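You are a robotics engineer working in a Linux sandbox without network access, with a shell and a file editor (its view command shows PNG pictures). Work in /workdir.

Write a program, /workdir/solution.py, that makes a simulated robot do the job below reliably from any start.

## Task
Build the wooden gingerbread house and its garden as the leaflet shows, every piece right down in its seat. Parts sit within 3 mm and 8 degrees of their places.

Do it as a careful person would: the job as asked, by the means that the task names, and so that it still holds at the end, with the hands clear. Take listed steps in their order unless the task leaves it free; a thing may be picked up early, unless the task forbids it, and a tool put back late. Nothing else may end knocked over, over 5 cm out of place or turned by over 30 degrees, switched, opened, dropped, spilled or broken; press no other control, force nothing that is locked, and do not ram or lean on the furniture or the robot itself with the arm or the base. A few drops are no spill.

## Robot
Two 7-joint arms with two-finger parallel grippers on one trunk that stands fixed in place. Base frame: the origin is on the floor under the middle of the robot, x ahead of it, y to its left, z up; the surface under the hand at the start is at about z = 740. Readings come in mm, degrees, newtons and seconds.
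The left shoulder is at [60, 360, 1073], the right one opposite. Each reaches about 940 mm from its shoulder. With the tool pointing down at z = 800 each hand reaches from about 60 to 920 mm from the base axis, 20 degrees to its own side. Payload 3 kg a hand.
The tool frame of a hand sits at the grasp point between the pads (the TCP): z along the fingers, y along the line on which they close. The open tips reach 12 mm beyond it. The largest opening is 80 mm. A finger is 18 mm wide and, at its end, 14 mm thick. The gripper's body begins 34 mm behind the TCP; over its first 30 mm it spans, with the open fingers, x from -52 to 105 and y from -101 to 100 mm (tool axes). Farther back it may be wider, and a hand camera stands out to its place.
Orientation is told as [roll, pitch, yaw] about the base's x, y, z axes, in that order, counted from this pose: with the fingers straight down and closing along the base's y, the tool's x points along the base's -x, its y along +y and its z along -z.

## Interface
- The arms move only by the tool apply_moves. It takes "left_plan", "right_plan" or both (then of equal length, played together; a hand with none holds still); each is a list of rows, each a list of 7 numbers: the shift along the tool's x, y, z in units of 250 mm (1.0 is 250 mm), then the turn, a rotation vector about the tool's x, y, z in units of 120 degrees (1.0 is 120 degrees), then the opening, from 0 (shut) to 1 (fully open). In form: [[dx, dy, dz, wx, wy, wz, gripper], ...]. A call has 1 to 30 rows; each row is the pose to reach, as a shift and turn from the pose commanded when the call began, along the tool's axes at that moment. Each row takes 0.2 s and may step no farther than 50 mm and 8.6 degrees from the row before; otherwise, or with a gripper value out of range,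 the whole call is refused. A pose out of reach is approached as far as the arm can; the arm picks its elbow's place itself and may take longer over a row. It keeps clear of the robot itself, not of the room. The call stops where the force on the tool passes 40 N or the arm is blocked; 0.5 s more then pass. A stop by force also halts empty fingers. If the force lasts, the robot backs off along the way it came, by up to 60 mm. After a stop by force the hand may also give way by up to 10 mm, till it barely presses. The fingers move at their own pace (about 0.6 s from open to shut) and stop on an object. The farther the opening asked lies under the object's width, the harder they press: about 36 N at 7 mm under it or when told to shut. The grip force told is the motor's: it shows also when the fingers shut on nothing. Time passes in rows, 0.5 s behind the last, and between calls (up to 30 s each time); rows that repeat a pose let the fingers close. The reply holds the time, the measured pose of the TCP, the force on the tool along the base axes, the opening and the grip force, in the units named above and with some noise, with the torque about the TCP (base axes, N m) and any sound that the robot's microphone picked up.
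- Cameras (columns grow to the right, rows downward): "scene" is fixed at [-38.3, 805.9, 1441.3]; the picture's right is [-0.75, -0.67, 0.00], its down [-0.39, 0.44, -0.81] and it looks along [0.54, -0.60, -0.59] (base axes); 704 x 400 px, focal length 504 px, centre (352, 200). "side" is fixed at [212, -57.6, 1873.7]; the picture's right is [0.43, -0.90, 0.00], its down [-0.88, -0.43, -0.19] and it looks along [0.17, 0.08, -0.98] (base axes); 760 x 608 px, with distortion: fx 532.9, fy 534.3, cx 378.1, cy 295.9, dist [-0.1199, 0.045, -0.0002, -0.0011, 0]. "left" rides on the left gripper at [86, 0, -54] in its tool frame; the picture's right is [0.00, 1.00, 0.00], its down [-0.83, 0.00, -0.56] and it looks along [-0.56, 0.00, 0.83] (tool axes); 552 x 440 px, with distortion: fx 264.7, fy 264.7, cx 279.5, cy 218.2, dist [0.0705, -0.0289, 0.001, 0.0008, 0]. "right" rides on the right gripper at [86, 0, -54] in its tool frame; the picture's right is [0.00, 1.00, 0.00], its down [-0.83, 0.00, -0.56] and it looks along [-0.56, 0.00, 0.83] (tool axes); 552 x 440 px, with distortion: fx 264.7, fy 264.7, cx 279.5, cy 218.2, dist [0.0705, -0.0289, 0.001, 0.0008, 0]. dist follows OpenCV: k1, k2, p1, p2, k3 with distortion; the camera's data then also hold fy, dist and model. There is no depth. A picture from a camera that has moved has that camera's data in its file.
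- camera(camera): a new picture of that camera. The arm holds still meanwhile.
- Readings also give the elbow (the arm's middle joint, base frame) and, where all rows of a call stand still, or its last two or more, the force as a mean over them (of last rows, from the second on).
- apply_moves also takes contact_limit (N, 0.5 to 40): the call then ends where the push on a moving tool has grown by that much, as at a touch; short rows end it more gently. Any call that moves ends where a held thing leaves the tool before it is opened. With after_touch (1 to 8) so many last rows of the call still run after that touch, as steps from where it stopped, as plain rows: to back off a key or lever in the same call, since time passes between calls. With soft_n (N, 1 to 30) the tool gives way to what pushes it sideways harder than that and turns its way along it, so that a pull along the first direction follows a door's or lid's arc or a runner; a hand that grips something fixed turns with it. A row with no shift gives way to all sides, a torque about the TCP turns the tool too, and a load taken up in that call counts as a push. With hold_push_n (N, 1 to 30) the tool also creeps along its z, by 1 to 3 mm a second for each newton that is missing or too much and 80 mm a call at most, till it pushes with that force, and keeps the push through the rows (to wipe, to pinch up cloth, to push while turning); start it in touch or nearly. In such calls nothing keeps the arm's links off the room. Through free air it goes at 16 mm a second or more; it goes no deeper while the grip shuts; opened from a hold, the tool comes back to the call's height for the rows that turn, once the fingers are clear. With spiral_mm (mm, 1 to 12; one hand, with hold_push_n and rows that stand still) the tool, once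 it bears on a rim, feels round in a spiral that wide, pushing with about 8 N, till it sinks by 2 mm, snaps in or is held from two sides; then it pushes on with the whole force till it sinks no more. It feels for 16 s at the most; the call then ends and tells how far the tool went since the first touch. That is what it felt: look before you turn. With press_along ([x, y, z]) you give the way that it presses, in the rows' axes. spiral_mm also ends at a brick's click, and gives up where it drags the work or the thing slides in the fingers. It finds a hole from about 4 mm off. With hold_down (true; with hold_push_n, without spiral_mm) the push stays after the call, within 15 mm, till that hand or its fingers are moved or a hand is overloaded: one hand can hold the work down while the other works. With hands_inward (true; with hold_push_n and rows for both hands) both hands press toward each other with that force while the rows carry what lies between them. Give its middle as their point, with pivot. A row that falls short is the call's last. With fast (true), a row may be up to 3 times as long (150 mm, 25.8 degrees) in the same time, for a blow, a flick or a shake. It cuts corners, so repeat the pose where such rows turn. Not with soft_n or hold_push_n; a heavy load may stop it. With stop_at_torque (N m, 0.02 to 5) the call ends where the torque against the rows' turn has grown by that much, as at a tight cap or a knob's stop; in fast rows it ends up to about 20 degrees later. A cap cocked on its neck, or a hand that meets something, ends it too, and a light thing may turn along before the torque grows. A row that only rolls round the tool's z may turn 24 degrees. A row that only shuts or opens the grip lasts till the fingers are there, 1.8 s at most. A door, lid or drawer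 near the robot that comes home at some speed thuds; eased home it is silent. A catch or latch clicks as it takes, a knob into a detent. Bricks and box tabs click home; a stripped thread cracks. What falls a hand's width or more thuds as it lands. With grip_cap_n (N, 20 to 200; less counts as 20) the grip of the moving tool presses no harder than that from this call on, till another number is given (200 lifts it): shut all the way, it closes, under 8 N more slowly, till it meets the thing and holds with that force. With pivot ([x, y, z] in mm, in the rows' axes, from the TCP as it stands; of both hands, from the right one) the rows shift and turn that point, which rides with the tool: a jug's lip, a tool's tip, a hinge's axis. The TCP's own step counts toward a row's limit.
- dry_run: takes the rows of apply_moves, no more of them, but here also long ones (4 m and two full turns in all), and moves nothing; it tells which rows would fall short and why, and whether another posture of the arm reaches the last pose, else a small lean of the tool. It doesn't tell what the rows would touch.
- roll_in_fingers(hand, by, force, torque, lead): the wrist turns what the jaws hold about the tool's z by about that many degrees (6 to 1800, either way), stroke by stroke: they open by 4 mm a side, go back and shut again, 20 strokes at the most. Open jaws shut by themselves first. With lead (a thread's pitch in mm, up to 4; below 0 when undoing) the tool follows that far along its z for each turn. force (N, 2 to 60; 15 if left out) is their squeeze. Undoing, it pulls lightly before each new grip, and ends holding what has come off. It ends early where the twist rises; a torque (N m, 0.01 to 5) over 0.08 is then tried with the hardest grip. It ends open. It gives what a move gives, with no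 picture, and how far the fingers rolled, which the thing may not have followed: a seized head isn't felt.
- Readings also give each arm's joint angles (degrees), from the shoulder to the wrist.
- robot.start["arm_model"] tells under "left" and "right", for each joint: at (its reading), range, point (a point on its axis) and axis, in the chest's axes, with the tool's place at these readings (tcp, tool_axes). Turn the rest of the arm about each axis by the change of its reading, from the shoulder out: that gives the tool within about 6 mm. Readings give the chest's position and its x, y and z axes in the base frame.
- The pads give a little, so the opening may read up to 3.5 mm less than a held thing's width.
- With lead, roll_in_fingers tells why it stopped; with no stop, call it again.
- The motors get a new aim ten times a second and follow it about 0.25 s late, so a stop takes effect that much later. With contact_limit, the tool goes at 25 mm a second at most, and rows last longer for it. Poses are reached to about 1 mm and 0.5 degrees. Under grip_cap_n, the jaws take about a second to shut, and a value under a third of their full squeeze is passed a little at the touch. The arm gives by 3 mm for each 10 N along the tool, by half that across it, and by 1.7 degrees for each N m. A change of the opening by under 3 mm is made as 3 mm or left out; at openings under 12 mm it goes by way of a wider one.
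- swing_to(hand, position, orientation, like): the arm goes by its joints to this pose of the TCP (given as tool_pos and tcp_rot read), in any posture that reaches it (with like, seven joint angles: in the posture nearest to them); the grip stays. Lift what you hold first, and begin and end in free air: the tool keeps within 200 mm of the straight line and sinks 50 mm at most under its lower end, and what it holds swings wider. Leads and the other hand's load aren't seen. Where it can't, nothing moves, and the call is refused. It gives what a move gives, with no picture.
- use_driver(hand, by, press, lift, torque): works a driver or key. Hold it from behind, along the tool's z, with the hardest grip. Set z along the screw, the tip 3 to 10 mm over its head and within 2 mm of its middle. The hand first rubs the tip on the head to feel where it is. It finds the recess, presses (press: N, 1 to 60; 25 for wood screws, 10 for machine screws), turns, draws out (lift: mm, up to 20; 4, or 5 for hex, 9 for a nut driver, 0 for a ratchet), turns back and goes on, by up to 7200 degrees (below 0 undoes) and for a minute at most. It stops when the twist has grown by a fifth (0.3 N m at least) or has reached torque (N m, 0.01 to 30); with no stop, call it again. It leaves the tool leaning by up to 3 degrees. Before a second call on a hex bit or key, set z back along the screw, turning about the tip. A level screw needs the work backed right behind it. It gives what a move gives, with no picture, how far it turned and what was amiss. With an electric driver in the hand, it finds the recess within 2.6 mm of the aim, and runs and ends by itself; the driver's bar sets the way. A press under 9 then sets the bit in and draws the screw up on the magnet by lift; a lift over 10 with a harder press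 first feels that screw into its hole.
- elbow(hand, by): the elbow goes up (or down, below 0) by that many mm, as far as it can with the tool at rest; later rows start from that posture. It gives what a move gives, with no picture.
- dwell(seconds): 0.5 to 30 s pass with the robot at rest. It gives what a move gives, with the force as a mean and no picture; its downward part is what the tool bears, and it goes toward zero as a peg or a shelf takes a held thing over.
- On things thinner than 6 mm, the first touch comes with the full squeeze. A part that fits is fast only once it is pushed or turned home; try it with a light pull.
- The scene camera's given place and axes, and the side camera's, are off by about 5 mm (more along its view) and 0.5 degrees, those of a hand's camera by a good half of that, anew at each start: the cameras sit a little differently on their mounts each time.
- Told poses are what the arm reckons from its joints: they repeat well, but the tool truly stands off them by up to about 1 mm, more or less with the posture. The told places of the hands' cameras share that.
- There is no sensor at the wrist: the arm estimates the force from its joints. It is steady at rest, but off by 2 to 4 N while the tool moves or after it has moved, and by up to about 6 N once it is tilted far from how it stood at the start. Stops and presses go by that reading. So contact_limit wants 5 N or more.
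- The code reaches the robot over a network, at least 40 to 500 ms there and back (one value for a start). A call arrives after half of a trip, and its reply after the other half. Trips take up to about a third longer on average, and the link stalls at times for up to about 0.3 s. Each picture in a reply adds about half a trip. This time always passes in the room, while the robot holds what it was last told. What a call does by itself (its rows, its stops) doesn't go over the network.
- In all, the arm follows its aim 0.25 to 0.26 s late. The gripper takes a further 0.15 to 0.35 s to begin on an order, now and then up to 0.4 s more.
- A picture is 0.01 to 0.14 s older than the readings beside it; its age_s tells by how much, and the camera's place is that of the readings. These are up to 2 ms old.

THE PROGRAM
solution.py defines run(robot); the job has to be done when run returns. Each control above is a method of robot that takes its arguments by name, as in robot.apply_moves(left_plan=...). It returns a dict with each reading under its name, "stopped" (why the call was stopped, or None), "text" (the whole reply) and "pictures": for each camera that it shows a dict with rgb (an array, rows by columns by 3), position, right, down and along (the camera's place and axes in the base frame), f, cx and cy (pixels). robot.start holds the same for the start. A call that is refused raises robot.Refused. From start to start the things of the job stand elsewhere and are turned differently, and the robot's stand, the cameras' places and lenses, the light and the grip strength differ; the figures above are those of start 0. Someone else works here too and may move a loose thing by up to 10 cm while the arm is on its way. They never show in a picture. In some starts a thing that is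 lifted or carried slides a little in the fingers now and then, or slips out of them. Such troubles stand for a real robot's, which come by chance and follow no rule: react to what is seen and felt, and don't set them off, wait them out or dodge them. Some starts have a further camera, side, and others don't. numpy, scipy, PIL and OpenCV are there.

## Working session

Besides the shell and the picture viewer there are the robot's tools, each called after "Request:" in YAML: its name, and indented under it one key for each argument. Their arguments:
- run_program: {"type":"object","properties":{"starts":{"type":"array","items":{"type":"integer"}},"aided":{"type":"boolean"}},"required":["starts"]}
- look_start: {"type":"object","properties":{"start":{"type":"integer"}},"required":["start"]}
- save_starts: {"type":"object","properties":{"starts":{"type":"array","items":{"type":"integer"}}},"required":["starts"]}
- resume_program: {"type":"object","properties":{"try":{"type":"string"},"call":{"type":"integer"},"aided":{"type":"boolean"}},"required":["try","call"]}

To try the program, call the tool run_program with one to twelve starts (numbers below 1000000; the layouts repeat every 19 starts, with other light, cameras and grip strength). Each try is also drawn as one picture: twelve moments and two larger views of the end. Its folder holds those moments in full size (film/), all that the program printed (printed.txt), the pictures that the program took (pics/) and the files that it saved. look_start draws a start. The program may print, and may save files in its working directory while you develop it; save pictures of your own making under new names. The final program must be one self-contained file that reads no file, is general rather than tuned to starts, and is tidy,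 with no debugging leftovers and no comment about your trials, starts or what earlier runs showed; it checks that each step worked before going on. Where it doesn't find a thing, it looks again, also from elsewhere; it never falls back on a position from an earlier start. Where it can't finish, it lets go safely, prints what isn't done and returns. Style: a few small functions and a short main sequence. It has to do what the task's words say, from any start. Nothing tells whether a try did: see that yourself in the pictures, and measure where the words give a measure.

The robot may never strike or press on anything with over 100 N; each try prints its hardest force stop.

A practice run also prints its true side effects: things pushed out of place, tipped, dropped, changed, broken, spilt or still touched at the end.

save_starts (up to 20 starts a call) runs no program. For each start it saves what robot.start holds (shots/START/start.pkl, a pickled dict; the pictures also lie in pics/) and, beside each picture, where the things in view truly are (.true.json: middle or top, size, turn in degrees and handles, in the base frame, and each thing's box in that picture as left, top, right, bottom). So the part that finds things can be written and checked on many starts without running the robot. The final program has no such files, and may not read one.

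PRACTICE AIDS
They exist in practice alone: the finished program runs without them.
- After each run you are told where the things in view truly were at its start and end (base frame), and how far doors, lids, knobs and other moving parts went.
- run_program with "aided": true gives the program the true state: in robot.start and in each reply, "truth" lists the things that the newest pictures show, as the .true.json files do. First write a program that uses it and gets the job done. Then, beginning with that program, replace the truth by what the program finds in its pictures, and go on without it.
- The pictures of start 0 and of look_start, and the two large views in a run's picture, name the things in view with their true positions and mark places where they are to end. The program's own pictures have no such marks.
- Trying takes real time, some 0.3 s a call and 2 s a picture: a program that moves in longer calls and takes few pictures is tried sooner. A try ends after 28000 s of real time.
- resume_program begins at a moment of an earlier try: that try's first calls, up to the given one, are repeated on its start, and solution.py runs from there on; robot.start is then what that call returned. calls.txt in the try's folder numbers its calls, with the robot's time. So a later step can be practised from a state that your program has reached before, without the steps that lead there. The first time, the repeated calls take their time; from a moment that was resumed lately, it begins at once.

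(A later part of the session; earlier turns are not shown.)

```bash
cd /workdir/dev; cat p5_plan.py
```

```text
# ---------------------------------------------------------------- things and grips

class Thing:
    """A deck, a part or a place for a part, with its pose relative to whatever carries it."""

    def __init__(self, kind, local, carrier=None, depth=0.0):
        self.kind, self.shape, self.local, self.carrier = kind, SHAPES[kind], local, carrier
        self.depth = depth          # of a place: how far a part sinks into it
        self.place = None           # of a part: the place that it is in

    @property
    def frame(self):
        return self.carrier.frame @ self.local if self.carrier else self.local

    @property
    def middle(self):
        return apply(self.frame, self.shape.middle)

    def put(self, frame, carrier):
        self.carrier, self.local = carrier, inverse(carrier.frame) @ frame if carrier else frame

    @property
    def way_out(self):
        """The direction in which a part leaves this place, or the place that it is in."""
        return (self.place or self).frame[:3, 2] if (self.place or self).depth else Z


def nearest_twin(kind, frame, reference):
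    """Of the poses in which a part looks the same, the one that is turned least from the reference."""
    return max((frame @ twin for twin in SYMMETRIES[kind]), key=lambda twin: np.trace(twin[:3, :3].T @ reference[:3, :3]))


@dataclasses.dataclass(eq=False)
class Grip:
    frame: np.ndarray           # the tool's pose in the part's frame
    width: float
    cost: float = 0.0
    play: float = 0.25          # degrees by which the part may lean between the pads


SPARE = 8.0                     # by which the fingers open wider than a part


def upright_grips(width, z, tilts, xs=(0,), yaw=0, floor=-99, play=0.25):
    """Grips from above on an upright part, leaning about the line on which the fingers close; the tips stay above the floor."""
    result = []
    for x, tilt in itertools.product(xs, tilts):
        tips = 12 * np.cos(np.radians(tilt)) + 9.3 * abs(np.sin(np.radians(tilt)))
        frame = turn(Z, yaw) @ shift(x, 0, max(z, floor + 1.5 + tips)) @ turn(Y, tilt) @ DOWN
        result.append(Grip(frame, width, (x / 20) ** 2, play))
    return result


LEANS = (-50, -40, -25, -10, 0, 10, 25, 40, 50)
UPRIGHT_GRIPS = {
    'post': upright_grips(20, 59, LEANS),
    'wall': upright_grips(6, 81, (-35, -25, -15, 0, 15, 25, 35), (-26, -13, 0, 13, 26)),
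    'gable': upright_grips(6, 108, LEANS[1:-1]) + upright_grips(6, 104, LEANS[1:-1], (-24, 24)),
    'beam': upright_grips(14, 13, LEANS[1:-1], (-20, 0, 20), 90) + upright_grips(14, 13, LEANS, (-40, 40), 90),
    'roof': [grip for yaw in range(0, 180, 30) for grip in upright_grips(18, 0, range(-30, 31, 15), yaw=yaw, floor=6, play=2)],
    'chimney': upright_grips(24, 30, LEANS),
    'lollipop': upright_grips(10, 67, LEANS),
    'gumdrop': upright_grips(18, 0, (-43, -40, -37, -20, 0, 20, 40, 55), floor=0),
    'fence': upright_grips(56, 18, LEANS, yaw=90) + upright_grips(6, 22, LEANS)}


def pinches(axis, width, *points):
    """Lines on which the fingers can close on a part, each as (point, direction, width), with their twins."""
    lines = [(np.array(point, float), np.array(axis, float)) for point in points]
    lines += [(point * (-1, -1, 1), axis * (-1, -1, 1)) for point, axis in lines if point[0] or point[1]]
    return [(point, axis, width) for point, axis in lines]


PINCHES = {
    'post': pinches(Y, 20, (0, 0, 59), (0, 0, 35), (0, 0, 12)),
    'wall': pinches(Y, 6, (0, 0, 77), (28, 0, 77), (30, 0, 43), (28, 0, 10), (0, 0, 10))
    + pinches(X, 79, (0, 0, 72), (0, 0, 43), (0, 0, 15)),
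    'gable': pinches(Y, 6, (0, 0, 108), (24, 0, 104), (50, 0, 86), (76, 0, 79), (39, 0, 36), (38, 0, 10), (0, 0, 10))
    + pinches((0.3, 0, 0.954), 22, (64, 0, 79.6)),
    'beam': pinches(X, 14, (0, 0, 10), (0, 40, 10)) + pinches(Z, 26, (0, 0, 7), (0, 25, 7)),
    'roof': [pinch for yaw in range(0, 180, 30) for pinch in pinches(turn(Z, yaw)[:3, 0], 18, (0, 0, 17))]
    + pinches(X, 60, (0, 0, -3), (0, 25, -3)) + pinches(Z, 6, (0, 52, 3), (30, 52, 3), (-30, 52, 3))
    + pinches(Z, 12, (24, 25, 0), (24, -25, 0)),
    'chimney': pinches(Y, 24, (0, 0, 29)) + pinches(Y, 20, (0, 0, 12)) + pinches(Y, 7, (0, 0, -7)) + pinches(Z, 46, (0, 0, 12)),
    'lollipop': pinches(Y, 10, (0, 0, 65)) + pinches(X, 34, (0, 0, 63)) + pinches(X, 7, (0, 0, 25)) + pinches(Y, 7, (0, 0, 25)),
    'gumdrop': pinches(Y, 18, (0, 0, 9)) + pinches(Z, 32, (0, 0, 4)),
    'fence': pinches(Y, 6, (0, 0, 14), (18, 0, 14)) + pinches(X, 56, (0, 0, 18), (0, 0, 8))}


@functools.cache
def fingers(opening):
    return Solids([apply(frame, hull.points) for frame in finger_frames(opening) for hull in FINGER.hulls])


def pinch_poses(line, toward):
    """The two poses of the tool that close on this line and point as nearly as they can toward that direction."""
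    point, axis = line
    along = unit(toward - axis * (toward @ axis))
    return [pose(point, np.c_[np.cross(axis, along), axis, along]) @ half for half in HALF_TURNS]


def fitted_grips(kind, frame, room):
    """Grips on a part that lies in this pose, drawn back toward a corner of the pads till the tips are clear."""
    result = []
    frame_twin = min(SYMMETRIES[kind], key=lambda twin: abs((frame @ twin)[2, 1]).round(2))
    for point, axis, width in PINCHES[kind]:
        line = apply(frame @ frame_twin, point), (frame @ frame_twin)[:3, :3] @ axis
        for upright, tilt in itertools.product(pinch_poses(line, -Z) if abs(line[1][2]) < 0.8 else [], LEANS):
            tool = upright @ turn(Y, tilt)
            corner = np.array([-7.9 * np.clip(4 * tool[2, 0], -1, 1), 0, 10.4])
            for share in (0, 0.3, 0.5, 0.7, 0.8, 0.9, 0.95, 1):
                drawn = tool @ shift(*-share * corner)
                if room.clearance(fingers(width + SPARE), drawn, 3) > (2 if share < 0.85 else 0.75):
                    result.append(Grip(inverse(frame) @ drawn, width, 1 + share + 2 * (width > 70), 2))
                    break
    return result


@functools.cache
def usual_grips(kind):
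    """The grips for a part that stands, and those for one that lies on the table."""
    lying = [shift(z=TABLE_Z) @ rest for rest in RESTS[kind] if abs(rest[2, 2]) < 0.5]
    return UPRIGHT_GRIPS[kind] + [grip for frame in lying for grip in fitted_grips(kind, frame, Room([(SHAPES[kind], frame)]))]


# ---------------------------------------------------------------- free ways

class Room:
    """What a hand has to keep clear of: the table, and shapes each with its pose."""

    def __init__(self, solids):
        self.cloud = np.concatenate([np.zeros((1, 3))] + [apply(frame, shape.cloud) for shape, frame in solids]).T.astype(np.float32)
        self.flats = [(shape, inverse(frame)) for shape, frame in solids if shape in map(SHAPES.get, FIXTURES)]

    def clearance(self, solids, frame, enough=16):
        corners = apply(frame, solids.corners)
        low, high = corners.min(0) - enough, corners.max(0) + enough
        near = self.cloud[:, ((self.cloud > low[:, None]) & (self.cloud < high[:, None])).all(0)].T
        near = apply(inverse(frame), near)
        near = near[((near > solids.corners.min(0) - enough) & (near < solids.corners.max(0) + enough)).all(1)]
        return min(corners[:, 2].min() - TABLE_Z, solids.distances(near).min(initial=enough),
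                   *[shape.distances(apply(to_shape, corners)).min() for shape, to_shape in self.flats])

    def crowding(self, tools, width):
        """The cost of passing through these poses with open fingers; infinite where the hand would touch."""
        palm, tips = 12, 3.5
        for tool in tools:
            palm = min(palm, self.clearance(PALM, tool, palm))
            tips = min(tips, self.clearance(fingers(width + SPARE), tool, tips))
            if palm < 2.5 or tips < 0.7:
                return np.inf
        return ((12 - palm) / 4) ** 2 + ((3.5 - tips) / 1.8) ** 2


def slides_off(tool, way_out):
    """Tells whether open fingers can leave a part in this direction."""
    return abs(tool[:3, 1] @ way_out) < 0.1 and tool[:3, 2] @ way_out < -0.4


def backed(tool, distance, way_out):
    """The pose this far along the way by which an open hand comes to a part and leaves it."""
    back = 0 if slides_off(tool, way_out) else min(distance, 25)
    return shift(*(distance - back) * way_out) @ tool @ shift(z=-back)


def strain(margins):
    return np.where(margins > 2, (np.maximum(20 - margins, 0) / 9) ** 2, np.inf)


def sweep(hand, joints, end, count):
    """Poses from these joint angles to the end, along which every joint turns the direct way."""
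    poses = hand.chain.forward(np.linspace(joints, hand.chain.solve(end[None])[0][0], count))[0]
    poses[-1] = end
    return poses


def route(hand, room, end):
    """Poses that lead the hand up, across at the lowest clear height, and down to the end."""
    six = twist(inverse(hand.frame) @ end)
    turns = np.abs(hand.chain.solve(end[None])[0][0] - hand.joints).max()
    across = sweep(hand, hand.joints, end, int(max(np.linalg.norm(six[:3]) / 33, np.linalg.norm(six[3:]) / 6.5, turns / 9)) + 2)
    across[0] = hand.frame
    heights = np.linspace(hand.frame[2, 3], end[2, 3], len(across))
    movers = [(PALM, pose()), (fingers(round(max(hand.width, hand.opening))), pose())]
    movers += [(hand.load.shape, hand.load.local)] if hand.load else []
    for floor in np.arange(heights.min(), max(heights.min() + 1, 1160), 12):
        across[:, 2, 3] = np.maximum(heights, floor)
        if all(room.clearance(solids, frame @ local) >= 15 for frame in across for solids, local in movers):
            break
    return [*across, end]


def viewpoint(point, distance, yaw, pitch):
    """The tool's pose at which its camera looks at the point."""
    tool = turn(Z, yaw) @ turn(Y, pitch) @ DOWN
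    return shift(*(point - apply(tool @ MOUNT, distance * Z))) @ tool


# ---------------------------------------------------------------- planning how a part gets to its place

Way = collections.namedtuple('Way', 'cost twin')        # the twin turns the part's frame for a grip
Leg = collections.namedtuple('Leg', 'cost hand grip pick_twin place place_twin taker', defaults=[None])
HEIGHTS = (0, 10, 25, 45, 70, 100)


def ways_to_hold(site, place, holds, solids):
    """For each of these pairs of a hand and a grip, the best way to hold a part at this place, if there is one."""
    room, result = Room(solids), {}
    near = Room([*solids, (place.shape, place.frame)])

    @functools.cache
    def crowding(grip, number):
        tool = place.frame @ SYMMETRIES[place.kind][number] @ grip.frame
        cost = near.crowding([backed(tool, height, place.way_out) for height in HEIGHTS], grip.width)
        if cost < np.inf and not slides_off(tool, place.way_out):
            cost = max(cost, room.crowding([shift(*height * place.way_out) @ tool for height in HEIGHTS], grip.width))
        return cost + 4 * sum(np.abs(twist(inverse(tool) @ failed)).max() < 9 for failed in site.failures)

    for hand in site.hands:
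        cases = [(grip, number, place.frame @ twin @ grip.frame) for holder, grip in holds if holder is hand
                 for number, twin in enumerate(SYMMETRIES[place.kind])]
        cases = [case for case in cases if case[2][2, 3] - 207 * case[2][2, 2] > TABLE_Z + 110 and case[2][2, 2] < 0.1]
        if not cases:
            continue
        tools = np.array([tool for _, _, tool in cases])
        joints, margins = hand.chain.solve(shift(*40 * place.way_out) @ tools)
        costs = (np.degrees(np.arccos(np.minimum(-tools[:, 2, 2], 1))) / 30) ** 2 + strain(margins)
        for k in np.argsort(costs):
            grip, number, tool = cases[k]
            best = result.get((hand, grip), Way(np.inf, None)).cost
            if costs[k] < best and costs[k] + crowding(grip, number) < best:
                if room.clearance(WRIST, hand.chain.wrist(tool, joints[k])) > 0:
                    result[hand, grip] = Way(costs[k] + crowding(grip, number), SYMMETRIES[place.kind][number])
    return result


def ways_to_pick(site, part, solids):
    if part.carrier in site.hands:
        return {(part.carrier, Grip(inverse(part.local), part.carrier.grip.width, 0, part.carrier.grip.play)): Way(0, pose())}
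    grips = UPRIGHT_GRIPS[part.kind] if part.frame[2, 2] > 0.5 else []
    if not part.place:
        grips = grips + fitted_grips(part.kind, part.frame, Room([*solids, (part.shape, part.frame)]))
    return ways_to_hold(site, part, list(itertools.product(site.hands, grips)), solids)


def spare_holes(site, kind, goal):
    """Empty holes in which a part can stand on its way."""
    kinds = ('chimney', 'lollipop') if kind in ('chimney', 'lollipop') else (kind,)
    holes = [place for place in site.stores + [seat for seat in site.seats if seat.kind == 'lollipop' != kind]
             if place.kind in kinds and place is not goal and site.is_empty(place)]
    return [place if place.kind == kind else Thing(kind, place.local, place.carrier, DEPTHS[kind]) for place in holes]


def spare_spots(site, kind, solids, count=14):
    """Poses just above free spots of the table, in which a part rests steadily."""
    rests = [rest for rest in RESTS[kind] if abs(rest[2, 2]) < 0.5 or rest[2, 2] > 0.9 and kind in ('roof', 'beam')]
    room, spots = Room(solids), []
    for x, y in RANDOM.uniform((site.bounds[0, 0] + 50, -450), (640, 450), (500, 2)):
        frame = shift(x, y, TABLE_Z + 2) @ turn(Z, RANDOM.uniform(0, 360)) @ rests[RANDOM.integers(len(rests))]
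        corners = apply(frame, SHAPES[kind].corners)[:, :2]
        if len(spots) < count and (corners > site.bounds[0] + 30).all() and (corners < site.bounds[1] - 30).all():
            if room.clearance(SHAPES[kind], shift(z=18) @ frame, 20) >= 19.9:
                spots.append(Thing(kind, frame))
    return spots


def hands_apart(giver, taker):
    """Tells whether two hands with these grips can come to a part and leave it without touching each other."""
    other = inverse(giver.frame) @ taker.frame
    if np.linalg.norm(other[:3, 3]) < 22 or other[2, 2] > 0.3:
        return False
    room = Room([(shape, shift(z=1500) @ frame) for shape, frame in hand_bodies(giver.width + SPARE)])
    return all(room.clearance(solids, shift(z=1500 + leave) @ other @ shift(z=-come)) > gap
               for come, leave in ((0, 0), (30, 0), (70, 0), (0, 30), (0, 70))
               for solids, gap in ((PALM, 14), (fingers(taker.width + SPARE), 5)))


def meeting(room, giver, giver_grip, taker, taker_grip, shape):
    """A pose in the air at which both hands reach a part with these grips, and its cost."""
    count = 3000
    frames = placed(Rotation.random(count, RANDOM).as_matrix(), np.tile(shape.middle, (count, 1)),
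                    RANDOM.uniform((380, -200, 900), (640, 200, 1080), (count, 3)))
    ends = [(hand, frames @ grip.frame) for hand, grip in ((giver, giver_grip), (taker, taker_grip))]
    costs = sum(4 * np.maximum(tools[:, 2, 2] + 0.5, 0) ** 2 + 4 * np.maximum(hand.sign * tools[:, 1, 2] + 0.4, 0) ** 2
                for hand, tools in ends) + (frames[:, 2, 3] - 900) / 100
    best = np.argsort(costs)[:120]
    costs = costs[best] + sum(strain(hand.chain.solve(tools[best] @ shift(z=-40))[1] - 5) for hand, tools in ends)
    for cost, k in sorted(zip(costs, best))[:30]:
        if cost < np.inf and all(room.clearance(solids, frame, 40) >= 40 for solids, frame in
                                 [(shape, frames[k])] + [(PALM, tools[k] @ shift(z=-back)) for _, tools in ends for back in (0, 80)]):
            if all(room.clearance(WRIST, hand.chain.wrist(tools[k], hand.chain.solve(tools[k][None])[0][0]), 30) >= 30
                   for hand, tools in ends):
                return frames[k], cost
    return None, np.inf


def handovers(part, start, onward, solids, count=5):
    """Legs at whose end the other hand takes the part."""
    pairs = [(way.cost + grip.cost + cost + 10, hand, grip, way.twin, taker, Grip(twin @ taken.frame, taken.width, 0, taken.play))
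             for (hand, grip), way in start.items() for (taker, taken), cost in onward.items() if taker is not hand
             for twin in SYMMETRIES[part.kind][::len(SYMMETRIES[part.kind]) // 5 + 1]]
    pairs.sort(key=lambda pair: pair[0] + 3 * (pair[2].frame[:3, 2] @ pair[5].frame[:3, 2]))
    room, legs = Room(solids), []
    for cost, hand, grip, twin, taker, taken in itertools.islice((p for p in pairs[:4000] if hands_apart(p[2], p[5])), 3 * count):
        frame, extra = meeting(room, hand, grip, taker, taken, part.shape) if len(legs) < count else (None, np.inf)
        if frame is not None:
            legs.append(Leg(cost + extra, hand, grip, twin, Thing(part.kind, frame), pose(), (taker, taken)))
    return legs


def plan(site, part, goal, detour=False):
    """The first leg of the easiest way to the goal: direct, or by way of a spare hole, the other hand or a free spot."""
    solids = site.solids(part)
    start, onward, legs = ways_to_pick(site, part, solids), {}, []

    def consider(place, grips):
        ways = ways_to_hold(site, place, dict.fromkeys([*start, *itertools.product(site.hands, grips)]), solids)
        beyond = 0 if place is goal else 6 + min((ways[hold].cost + onward[hold] for hold in ways if hold in onward), default=np.inf)
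        for (hand, grip), way in ways.items() if beyond < np.inf else ():
            cost = way.cost + grip.cost + beyond
            onward[hand, grip] = min(cost, onward.get((hand, grip), np.inf))
            if (hand, grip) in start and not (detour and place is goal):
                legs.append(Leg(cost + start[hand, grip].cost, hand, grip, start[hand, grip].twin, place, way.twin))

    def best(limit):
        legs.sort(key=lambda leg: leg.cost)
        while legs and legs[0].cost < min(onward.values()) + limit:
            if in_reach(site, part, legs[0]):
                return legs[0]
            legs.pop(0)

    if not start:
        return None
    consider(goal, UPRIGHT_GRIPS[part.kind])
    if leg := best(10):
        return leg
    for place in spare_holes(site, part.kind, goal):
        consider(place, UPRIGHT_GRIPS[part.kind])
    if leg := best(20):
        return leg
    for place in spare_spots(site, part.kind, solids):
        consider(place, usual_grips(part.kind))
    if leg := best(24):
        return leg
    legs += handovers(part, start, onward, solids)
    return best(np.inf)


def in_reach(site, part, leg):
    """Asks the robot whether the arm follows the whole leg."""
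    hand, poses, joints = leg.hand, [], leg.hand.joints
    site.park(site.other(hand))
    for place, twin in ((part, leg.pick_twin), (leg.place, leg.place_twin))[part.carrier is hand:]:
        tool = place.frame @ twin @ leg.grip.frame
        above = shift(*80 * place.way_out) @ tool
        poses += [*sweep(hand, joints, above, 8)[1:], tool, above]
        joints = hand.chain.solve(above[None])[0][0]
    return hand.reaches(poses)
```

```bash
cd /workdir/dev; cat p6_site.py
```

```text
# ---------------------------------------------------------------- keeping track of the table

SURVEY = [(510, 60, 0, 22), (660, 130, -20, 25), (630, 420, 0, 30), (430, 280, 0, 30), (500, 520, 0, 22)]   # x, y, yaw, pitch
AROUND = [(300, -80, 30), (260, -130, 25), (280, -40, 5), (280, 60, 30), (250, 30, 40), (250, 0, 10)]   # distance, yaw, pitch
DEPTHS = {'post': 12, 'wall': 70, 'gable': 70, 'beam': 8, 'roof': 9.5, 'chimney': 11, 'lollipop': 12, 'gumdrop': 12, 'fence': 12}
LEVEL = [3, 3, 0.5, 0.1, 0.1, 3]        # how far a thing that rests on a level top may be off: shifts and turns
SEATED = [0.6, 0.6, 0.6, 0.7, 0.7, 2]   # the same for a part in its place,
RAISED = [0.5, 0.5, 2.5, 1, 1, 2]       # for one that may not be right down,
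LEANING = [1.5, 1.5, 1.5, 2, 2, 2]      # for one that leans on something,
FREE = [4, 4, 4, 8, 8, 8]               # and for one that has only just been found


class Site:
    """The two hands and all that is known to be on the table."""

    def __init__(self, robot):
        self.hands = [Hand(robot, side) for side in ('left', 'right')]
        self.things, self.decks, self.bounds = [], {}, None
        self.seats, self.stores = [], []        # the places on the board, and those on the tray and the rack
        self.lost, self.failures = [], []       # parts to be looked for, and poses of the tool that did not work

    def around(self, *without):
        """The things, less these and what they carry."""
        return [t for t in self.things if t not in without and t.carrier not in without]

    def solids(self, *without):
        return [(t.shape, t.frame) for t in self.around(*without)]

    def part_in(self, place):
        return next((t for t in self.things if t.place is place), None)

    def is_empty(self, place):
        return all(np.linalg.norm((t.frame - place.frame)[:3, 3]) > 5 for t in self.things if t.kind in SEATS)

    def other(self, hand):
        return self.hands[hand is self.hands[0]]

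    def by_nearness(self, point):
        return sorted(self.hands, key=lambda hand: -hand.sign * point[1])

    def level_at(self, points):
        """The height of the table or the deck under each point."""
        levels = np.full(len(points), TABLE_Z)
        for deck in self.decks.values():
            levels[over(deck, points)] = TABLE_Z + DECK
        return levels

    # ------------------------------------------------------------ getting about

    def go(self, hand, end):
        if not hand.move(*route(hand, Room(self.solids(hand) + self.other(hand).bodies), end)):
            self.failures.append(end)
            raise Trouble(f'the {hand.side} hand was stopped on its way')

    def park(self, hand):
        end = shift(400, 540 * hand.sign, 1080) @ DOWN
        if np.linalg.norm(hand.frame[:3, 3] - end[:3, 3]) > 20:
            self.go(hand, end)
            hand.relax()

    def travel(self, hand, end):
        """Brings the hand to a pose, with the other one out of the way."""
        self.park(self.other(hand))
        self.go(hand, end)

    def look_from(self, hand, tools):
        """Takes a picture from each of these poses that the hand can take up freely."""
        room, views = Room(self.solids()), []
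        for tool, margin in zip(tools, hand.chain.solve(np.array(tools))[1]):
            if margin > 5 and min(room.clearance(solids, tool, 40) for solids in (PALM, fingers(OPEN))) >= 30:
                hand.opening = OPEN
                self.travel(hand, tool)
                views.append(hand.look())
        return views

    def overview(self, hand, offset=(0, 0)):
        return self.look_from(hand, [viewpoint((x + offset[0], y * hand.sign + offset[1], TABLE_Z), 400, yaw * hand.sign, pitch)
                                     for x, y, yaw, pitch in SURVEY])

    def circle_views(self, hand, point, scale=1.0):
        return self.look_from(hand, [viewpoint(point, scale * distance, yaw * hand.sign, pitch) for distance, yaw, pitch in AROUND])

    # ------------------------------------------------------------ finding things

    def search(self, kind, shape, views, without=(), near=None, reach=140, tumbled=False, hints=()):
        """The likeliest pose in which the views show such a thing, or None."""
        others, count = self.solids(*without), int(2500 / len(views) ** 0.5)
        evidence = [Evidence(view, others) for view in views]

        def possible(frames, level=None):
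            middles = frames[:, :3, :3] @ shape.middle + frames[:, :3, 3]
            keep = ((middles[:, :2] > self.bounds[0] - 10) & (middles[:, :2] < self.bounds[1] + 10)).all(1)
            keep &= kind in FIXTURES or level is None or self.level_at(middles) == level
            keep &= near is None or np.linalg.norm((middles - near)[:, :2], axis=1) < reach
            return list(frames[keep & (kind != 'leaflet' or frames[:, 0, 1] > 0.8)])

        def judged(frame, spread):
            frame, share = fit(shape, frame, views, spread, others=others)
            likely = kind in FIXTURES or share > 0.45 and self.could_lie(shape, frame, without)
            return likely * share * likeness(shape, frame[None], evidence, 200)[0] * (0.93 if spread is FREE else 1), frame, spread

        frames = [frame for level in (TABLE_Z, TABLE_Z + DECK)[:1 if kind in FIXTURES else 2] for rest in RESTS[kind]
                  for shown in evidence for frame in possible(resting_guesses(shape, shift(z=level) @ rest, shown, count), level)]
        frames = climb(shape, np.array(frames), evidence, [2 + shape.radius / 12] * 2 + [0, 0, 0, 5]) if frames else []
        results = [judged(frame, LEVEL) for frame in frames[:5]] + [judged(frame, FREE) for frame in hints]
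        if tumbled:
            frames = [frame for shown in evidence for frame in possible(tumbled_guesses(shape, shown, 8 * count))]
            frames = climb(shape, np.array(frames), evidence, [3 + shape.radius / 15] * 3 + [9] * 3, 90, 14) if frames else []
            results += [judged(frame, FREE) for frame in frames[:6]]
            results += [judged(place.frame, RAISED) for place in self.stores + self.seats if place.kind == kind and self.is_empty(place)]
        if not results:
            return None
        _, frame, spread = max(results, key=lambda result: result[0])
        results += [judged(frame @ shift(*shape.middle) @ turn(axis, 180) @ shift(*-shape.middle), spread)
                    for axis in (X, Y, Z) if spread is FREE or abs(frame[2, :3] @ axis) > 0.99]
        score, frame, _ = max(results, key=lambda result: result[0])
        note('search', kind, [(apply(f, shape.middle).round(), round(f[2, 2], 2), round(c, 2)) for c, f, _ in sorted(results, key=lambda r: -r[0])[:4]], views=views, show=[(shape, frame)], others=others)  #D
        return frame if score > (0.25 if kind in FIXTURES else 0.35) else None

    def could_lie(self, shape, frame, without):
        """Tells whether a part at this pose touches something without being far inside it."""
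        if any(t.shape is shape and np.linalg.norm(t.middle - apply(frame, shape.middle)) < 10 for t in self.around(*without)):
            return False
        sunk = any(place.shape is shape and np.linalg.norm((place.frame - frame)[:3, 3]) < 16 for place in self.stores + self.seats)
        return sunk or -7 < Room(self.solids(*without)).clearance(shape, frame) < 5

    def discover(self, kind, views, **options):
        """Adds a part that the views show and that is not known yet."""
        frame = self.search(kind, SHAPES[kind], views, **options)
        if frame is not None:
            self.things.append(Thing(kind, frame))
            self.lodge(self.things[-1])
        return frame is not None

    def lodge(self, part):
        """Notes the place that a part is right down in, if there is one."""
        part.place = None
        for place in self.stores + self.seats:
            if place.kind == part.kind and not self.part_in(place) and is_down(part.kind, part.frame, place.frame):
                part.place = place
        part.put(part.frame, part.place and part.place.carrier)

    def rounds(self, near):
        """Sets of views from round a point, and then from all over the table."""
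        views = []
        for hand in self.by_nearness(near):
            views = views + self.circle_views(hand, near * (1, 1, 0) + (TABLE_Z + DECK) * Z)
            yield views
        for offset in ((0, 0), (90, 60), (-70, -60)):
            yield sum((self.overview(hand, offset) for hand in self.hands), [])

    def find(self, kind, near):
        """Looks for a part till it is found, and makes sure of it from close by."""
        for views in filter(None, self.rounds(near)):
            self.verify(views)
            frame = self.search(kind, SHAPES[kind], views, tumbled=True)
            if frame is not None:
                point = apply(frame, SHAPES[kind].middle)
                close = self.circle_views(self.by_nearness(point)[0], point, 0.6 + SHAPES[kind].radius / 300)
                if self.discover(kind, close if len(close) > 2 else close + views, near=point, reach=60, tumbled=True, hints=[frame]):
                    return True
        return False

    def lose(self, part):
        part.put(part.frame, None)
        self.things.remove(part)
        self.lost.append(part)

    def take_stock(self):
        while self.lost and not any(hand.load for hand in self.hands):
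            self.find(self.lost[0].kind, self.lost[0].middle)
            self.lost.pop(0)

    # ------------------------------------------------------------ the first look round

    def survey(self):
        """Finds the decks and the leaflet, gauges both cameras on the board, and finds the loose parts."""
        views = {hand: self.overview(hand) for hand in self.hands}
        for hand in self.hands:
            find_pads(hand, views[hand])
        self.bounds = table_bounds(sum(views.values(), []))
        for kind in FIXTURES:
            self.add_fixture(kind, sum(views.values(), []))
        self.gauge_cameras(views)
        seen = sum(views.values(), [])
        for deck in self.decks.values():
            self.follow(deck, seen)
        for kind in ('roof', 'beam', 'chimney', 'gumdrop'):
            self.lost += [Thing(kind, self.decks['board'].frame) for _ in SEATS[kind] if not self.discover(kind, seen)]

    def add_fixture(self, kind, views):
        shape = Assembly([(SHAPES[name], seat) for name, seat in [(kind, pose()), *STOCK.get(kind, [])]])
        frame = self.search(kind, shape, views)
        if frame is None:
            frame = self.search(kind, shape, sum((self.overview(hand, (-60, 0)) for hand in self.hands), []))
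        if frame is None:
            raise Trouble(f'the {kind} is not to be found')
        thing = Thing(kind, frame)
        self.things.append(thing)
        if kind not in STOCK:
            return
        self.decks[kind] = thing
        for name, seats in {'board': SEATS, 'tray': TRAY_SEATS, 'rack': RACK_SEATS}[kind].items():
            for seat in seats:
                place = Thing(name, seat, thing, 13 if kind == 'rack' else DEPTHS[name])
                (self.seats if kind == 'board' else self.stores).append(place)
                if any(seat is stocked for _, stocked in STOCK[kind]):
                    self.things.append(Thing(name, seat, thing))
                    self.things[-1].place = place

    def gauge_cameras(self, views):
        """Finds where each camera sits on its hand, and shifts each arm's frame so that both agree on the board."""
        board, found = self.decks['board'], {}
        for hand in self.hands[::-1]:
            views[hand] += self.circle_views(hand, board.middle)
            found[hand] = calibrate(hand, views[hand], board.shape, board.local)
            board.local = rested(board.shape, found[hand], TABLE_Z)
        for hand in self.hands:
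            hand.offset = shift(*(board.frame - found[hand])[:3, 3])
            for view in views[hand]:
                view.tool = hand.offset @ view.tool
            note('mount', hand.side, twist(hand.mount @ inverse(MOUNT)), hand.offset[:3, 3], hand.tint)  #D

    # ------------------------------------------------------------ measuring known things

    def follow(self, deck, views, *without):
        """Measures a deck anew, together with the parts in it."""
        whole = Assembly([(deck.shape, pose())] + [(t.shape, t.local) for t in self.around(*without) if t.carrier is deck])
        others = self.solids(deck)
        frame, share = fit(whole, rested(deck.shape, deck.frame, TABLE_Z), views, LEVEL, others=others)
        note('follow', deck.kind, twist(inverse(deck.frame) @ frame), share, views=views, show=[(whole, frame)], others=others)  #D
        if share < 0.4:
            found = self.search(deck.kind, whole, views, [deck], deck.middle)
            frame, share = max([(frame, share)] + ([] if found is None else [fit(whole, found, views, LEVEL, others=others)]),
                               key=lambda result: result[1])
        if share < 0.3:
            raise Trouble(f'the {deck.kind} is not where it was')
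        deck.local = frame

    def refit(self, part, views, spread, guess=None):
        """Measures a part anew; gives the share of its edges that were found."""
        others = self.solids(part) + (part.carrier.bodies if part.carrier in self.hands else [])
        frame, share = fit(part.shape, part.frame if guess is None else guess, views, spread, others=others)
        note('refit', part.kind, twist(inverse(part.frame) @ frame), share, views=views, show=[(part.shape, frame)], others=others)  #D
        if share > 0.3:
            part.put(frame, part.carrier)
        return share

    def refit_loose(self, part, views):
        rest = rested(part.shape, part.frame, self.level_at(part.middle[None])[0])
        resting = np.abs(apply(rest, part.shape.corners) - apply(part.frame, part.shape.corners)).max() < 2.5
        return self.refit(part, views, LEVEL, rest) if resting else self.refit(part, views, LEANING)

    def locate(self, part, views):
        """Measures a part before it is gripped; notes it as lost if it is gone."""
        if part.carrier in self.hands:
            self.refit(part, views, LEANING)
            return
        if part.place:
            self.follow(part.carrier, views)
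        share = self.refit(part, views, SEATED, nearest_twin(part.kind, seat_pose(self, part.place), part.frame)) if part.place \
            else self.refit_loose(part, views)
        if share < 0.5 and not part.place:
            frame = self.search(part.kind, part.shape, views, [part], part.middle, hints=[part.frame])
            if frame is not None and fit(part.shape, frame, views, LEVEL, others=self.solids(part))[1] > share + 0.1:
                part.local = nearest_twin(part.kind, frame, part.frame)
                share = self.refit_loose(part, views)
        if share < 0.35:
            self.lose(part)
            raise Trouble(f'the {part.kind} is not where it was')

    def verify(self, views):
        """Checks that the parts which these views show well are still where they were."""
        for part in [t for t in self.things if t.kind in SEATS and (t.place or t).depth < 20]:
            others = self.solids(part)
            showing = [view for view in views if np.linalg.norm(view.camera[:3, 3] - part.middle) < 380
                       and len(visible_edges(part.shape, part.frame, view, others)) > 0.4 * len(facing_edges(part.shape, part.frame, view))]
            if len(showing) > 1:
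                share = self.refit(part, showing, RAISED) if part.place else self.refit_loose(part, showing)
                if share < 0.3:
                    self.lose(part)
                elif part.place and not is_down(part.kind, part.frame, seat_pose(self, part.place)):
                    self.lodge(part)


def over(deck, points):
    """Tells which points lie over a deck."""
    return deck.shape.distances(apply(inverse(deck.frame), points) * (1, 1, 0) - 0.5 * Z)[:, 0] < 0


def rested(shape, frame, level):
    """The pose nearest to this one in which the shape rests on a top at that level."""
    rest = shape.resting(-frame[2, :3])
    rotation = frame[:3, :3] @ rest[:3, :3].T
    rest = turn(Z, np.degrees(np.arctan2(rotation[1, 0] - rotation[0, 1], rotation[0, 0] + rotation[1, 1]))) @ rest
    return shift(*(apply(frame, shape.middle) - apply(rest, shape.middle))[:2], level) @ rest


def is_down(kind, frame, seat):
    error = twist(inverse(nearest_twin(kind, seat, frame)) @ frame)
    return np.linalg.norm(error[:3]) < 2.4 and np.linalg.norm(error[3:]) < 7


def bearers_of(site, place):
    kind = {'beam': 'gable', 'roof': 'gable', 'chimney': 'beam'}.get(place.kind) if place in site.seats else None
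    return [part for part in site.things if part.kind == kind and part.place in site.seats]


def seat_pose(site, place):
    """Where a part has to go: the beam, the roof and the chimney follow the parts that bear them."""
    bearers = bearers_of(site, place)
    if not bearers:
        return place.frame
    offsets = [apply(part.frame, np.array([0, 0, 120.0 * (part.kind == 'gable')]))
               - apply(part.place.frame, np.array([0, 0, 120.0 * (part.kind == 'gable')])) for part in bearers]
    middle = shift(*np.mean(offsets, axis=0)[:2])
    if len(bearers) == 1:
        return middle @ place.frame
    line = bearers[0].place.middle - bearers[1].place.middle
    yaw = np.degrees(np.cross(line, offsets[0] - offsets[1])[2] / (line @ line))
    centre = (bearers[0].place.middle + bearers[1].place.middle) / 2
    return middle @ shift(*centre) @ turn(Z, yaw) @ shift(*-centre) @ place.frame
```

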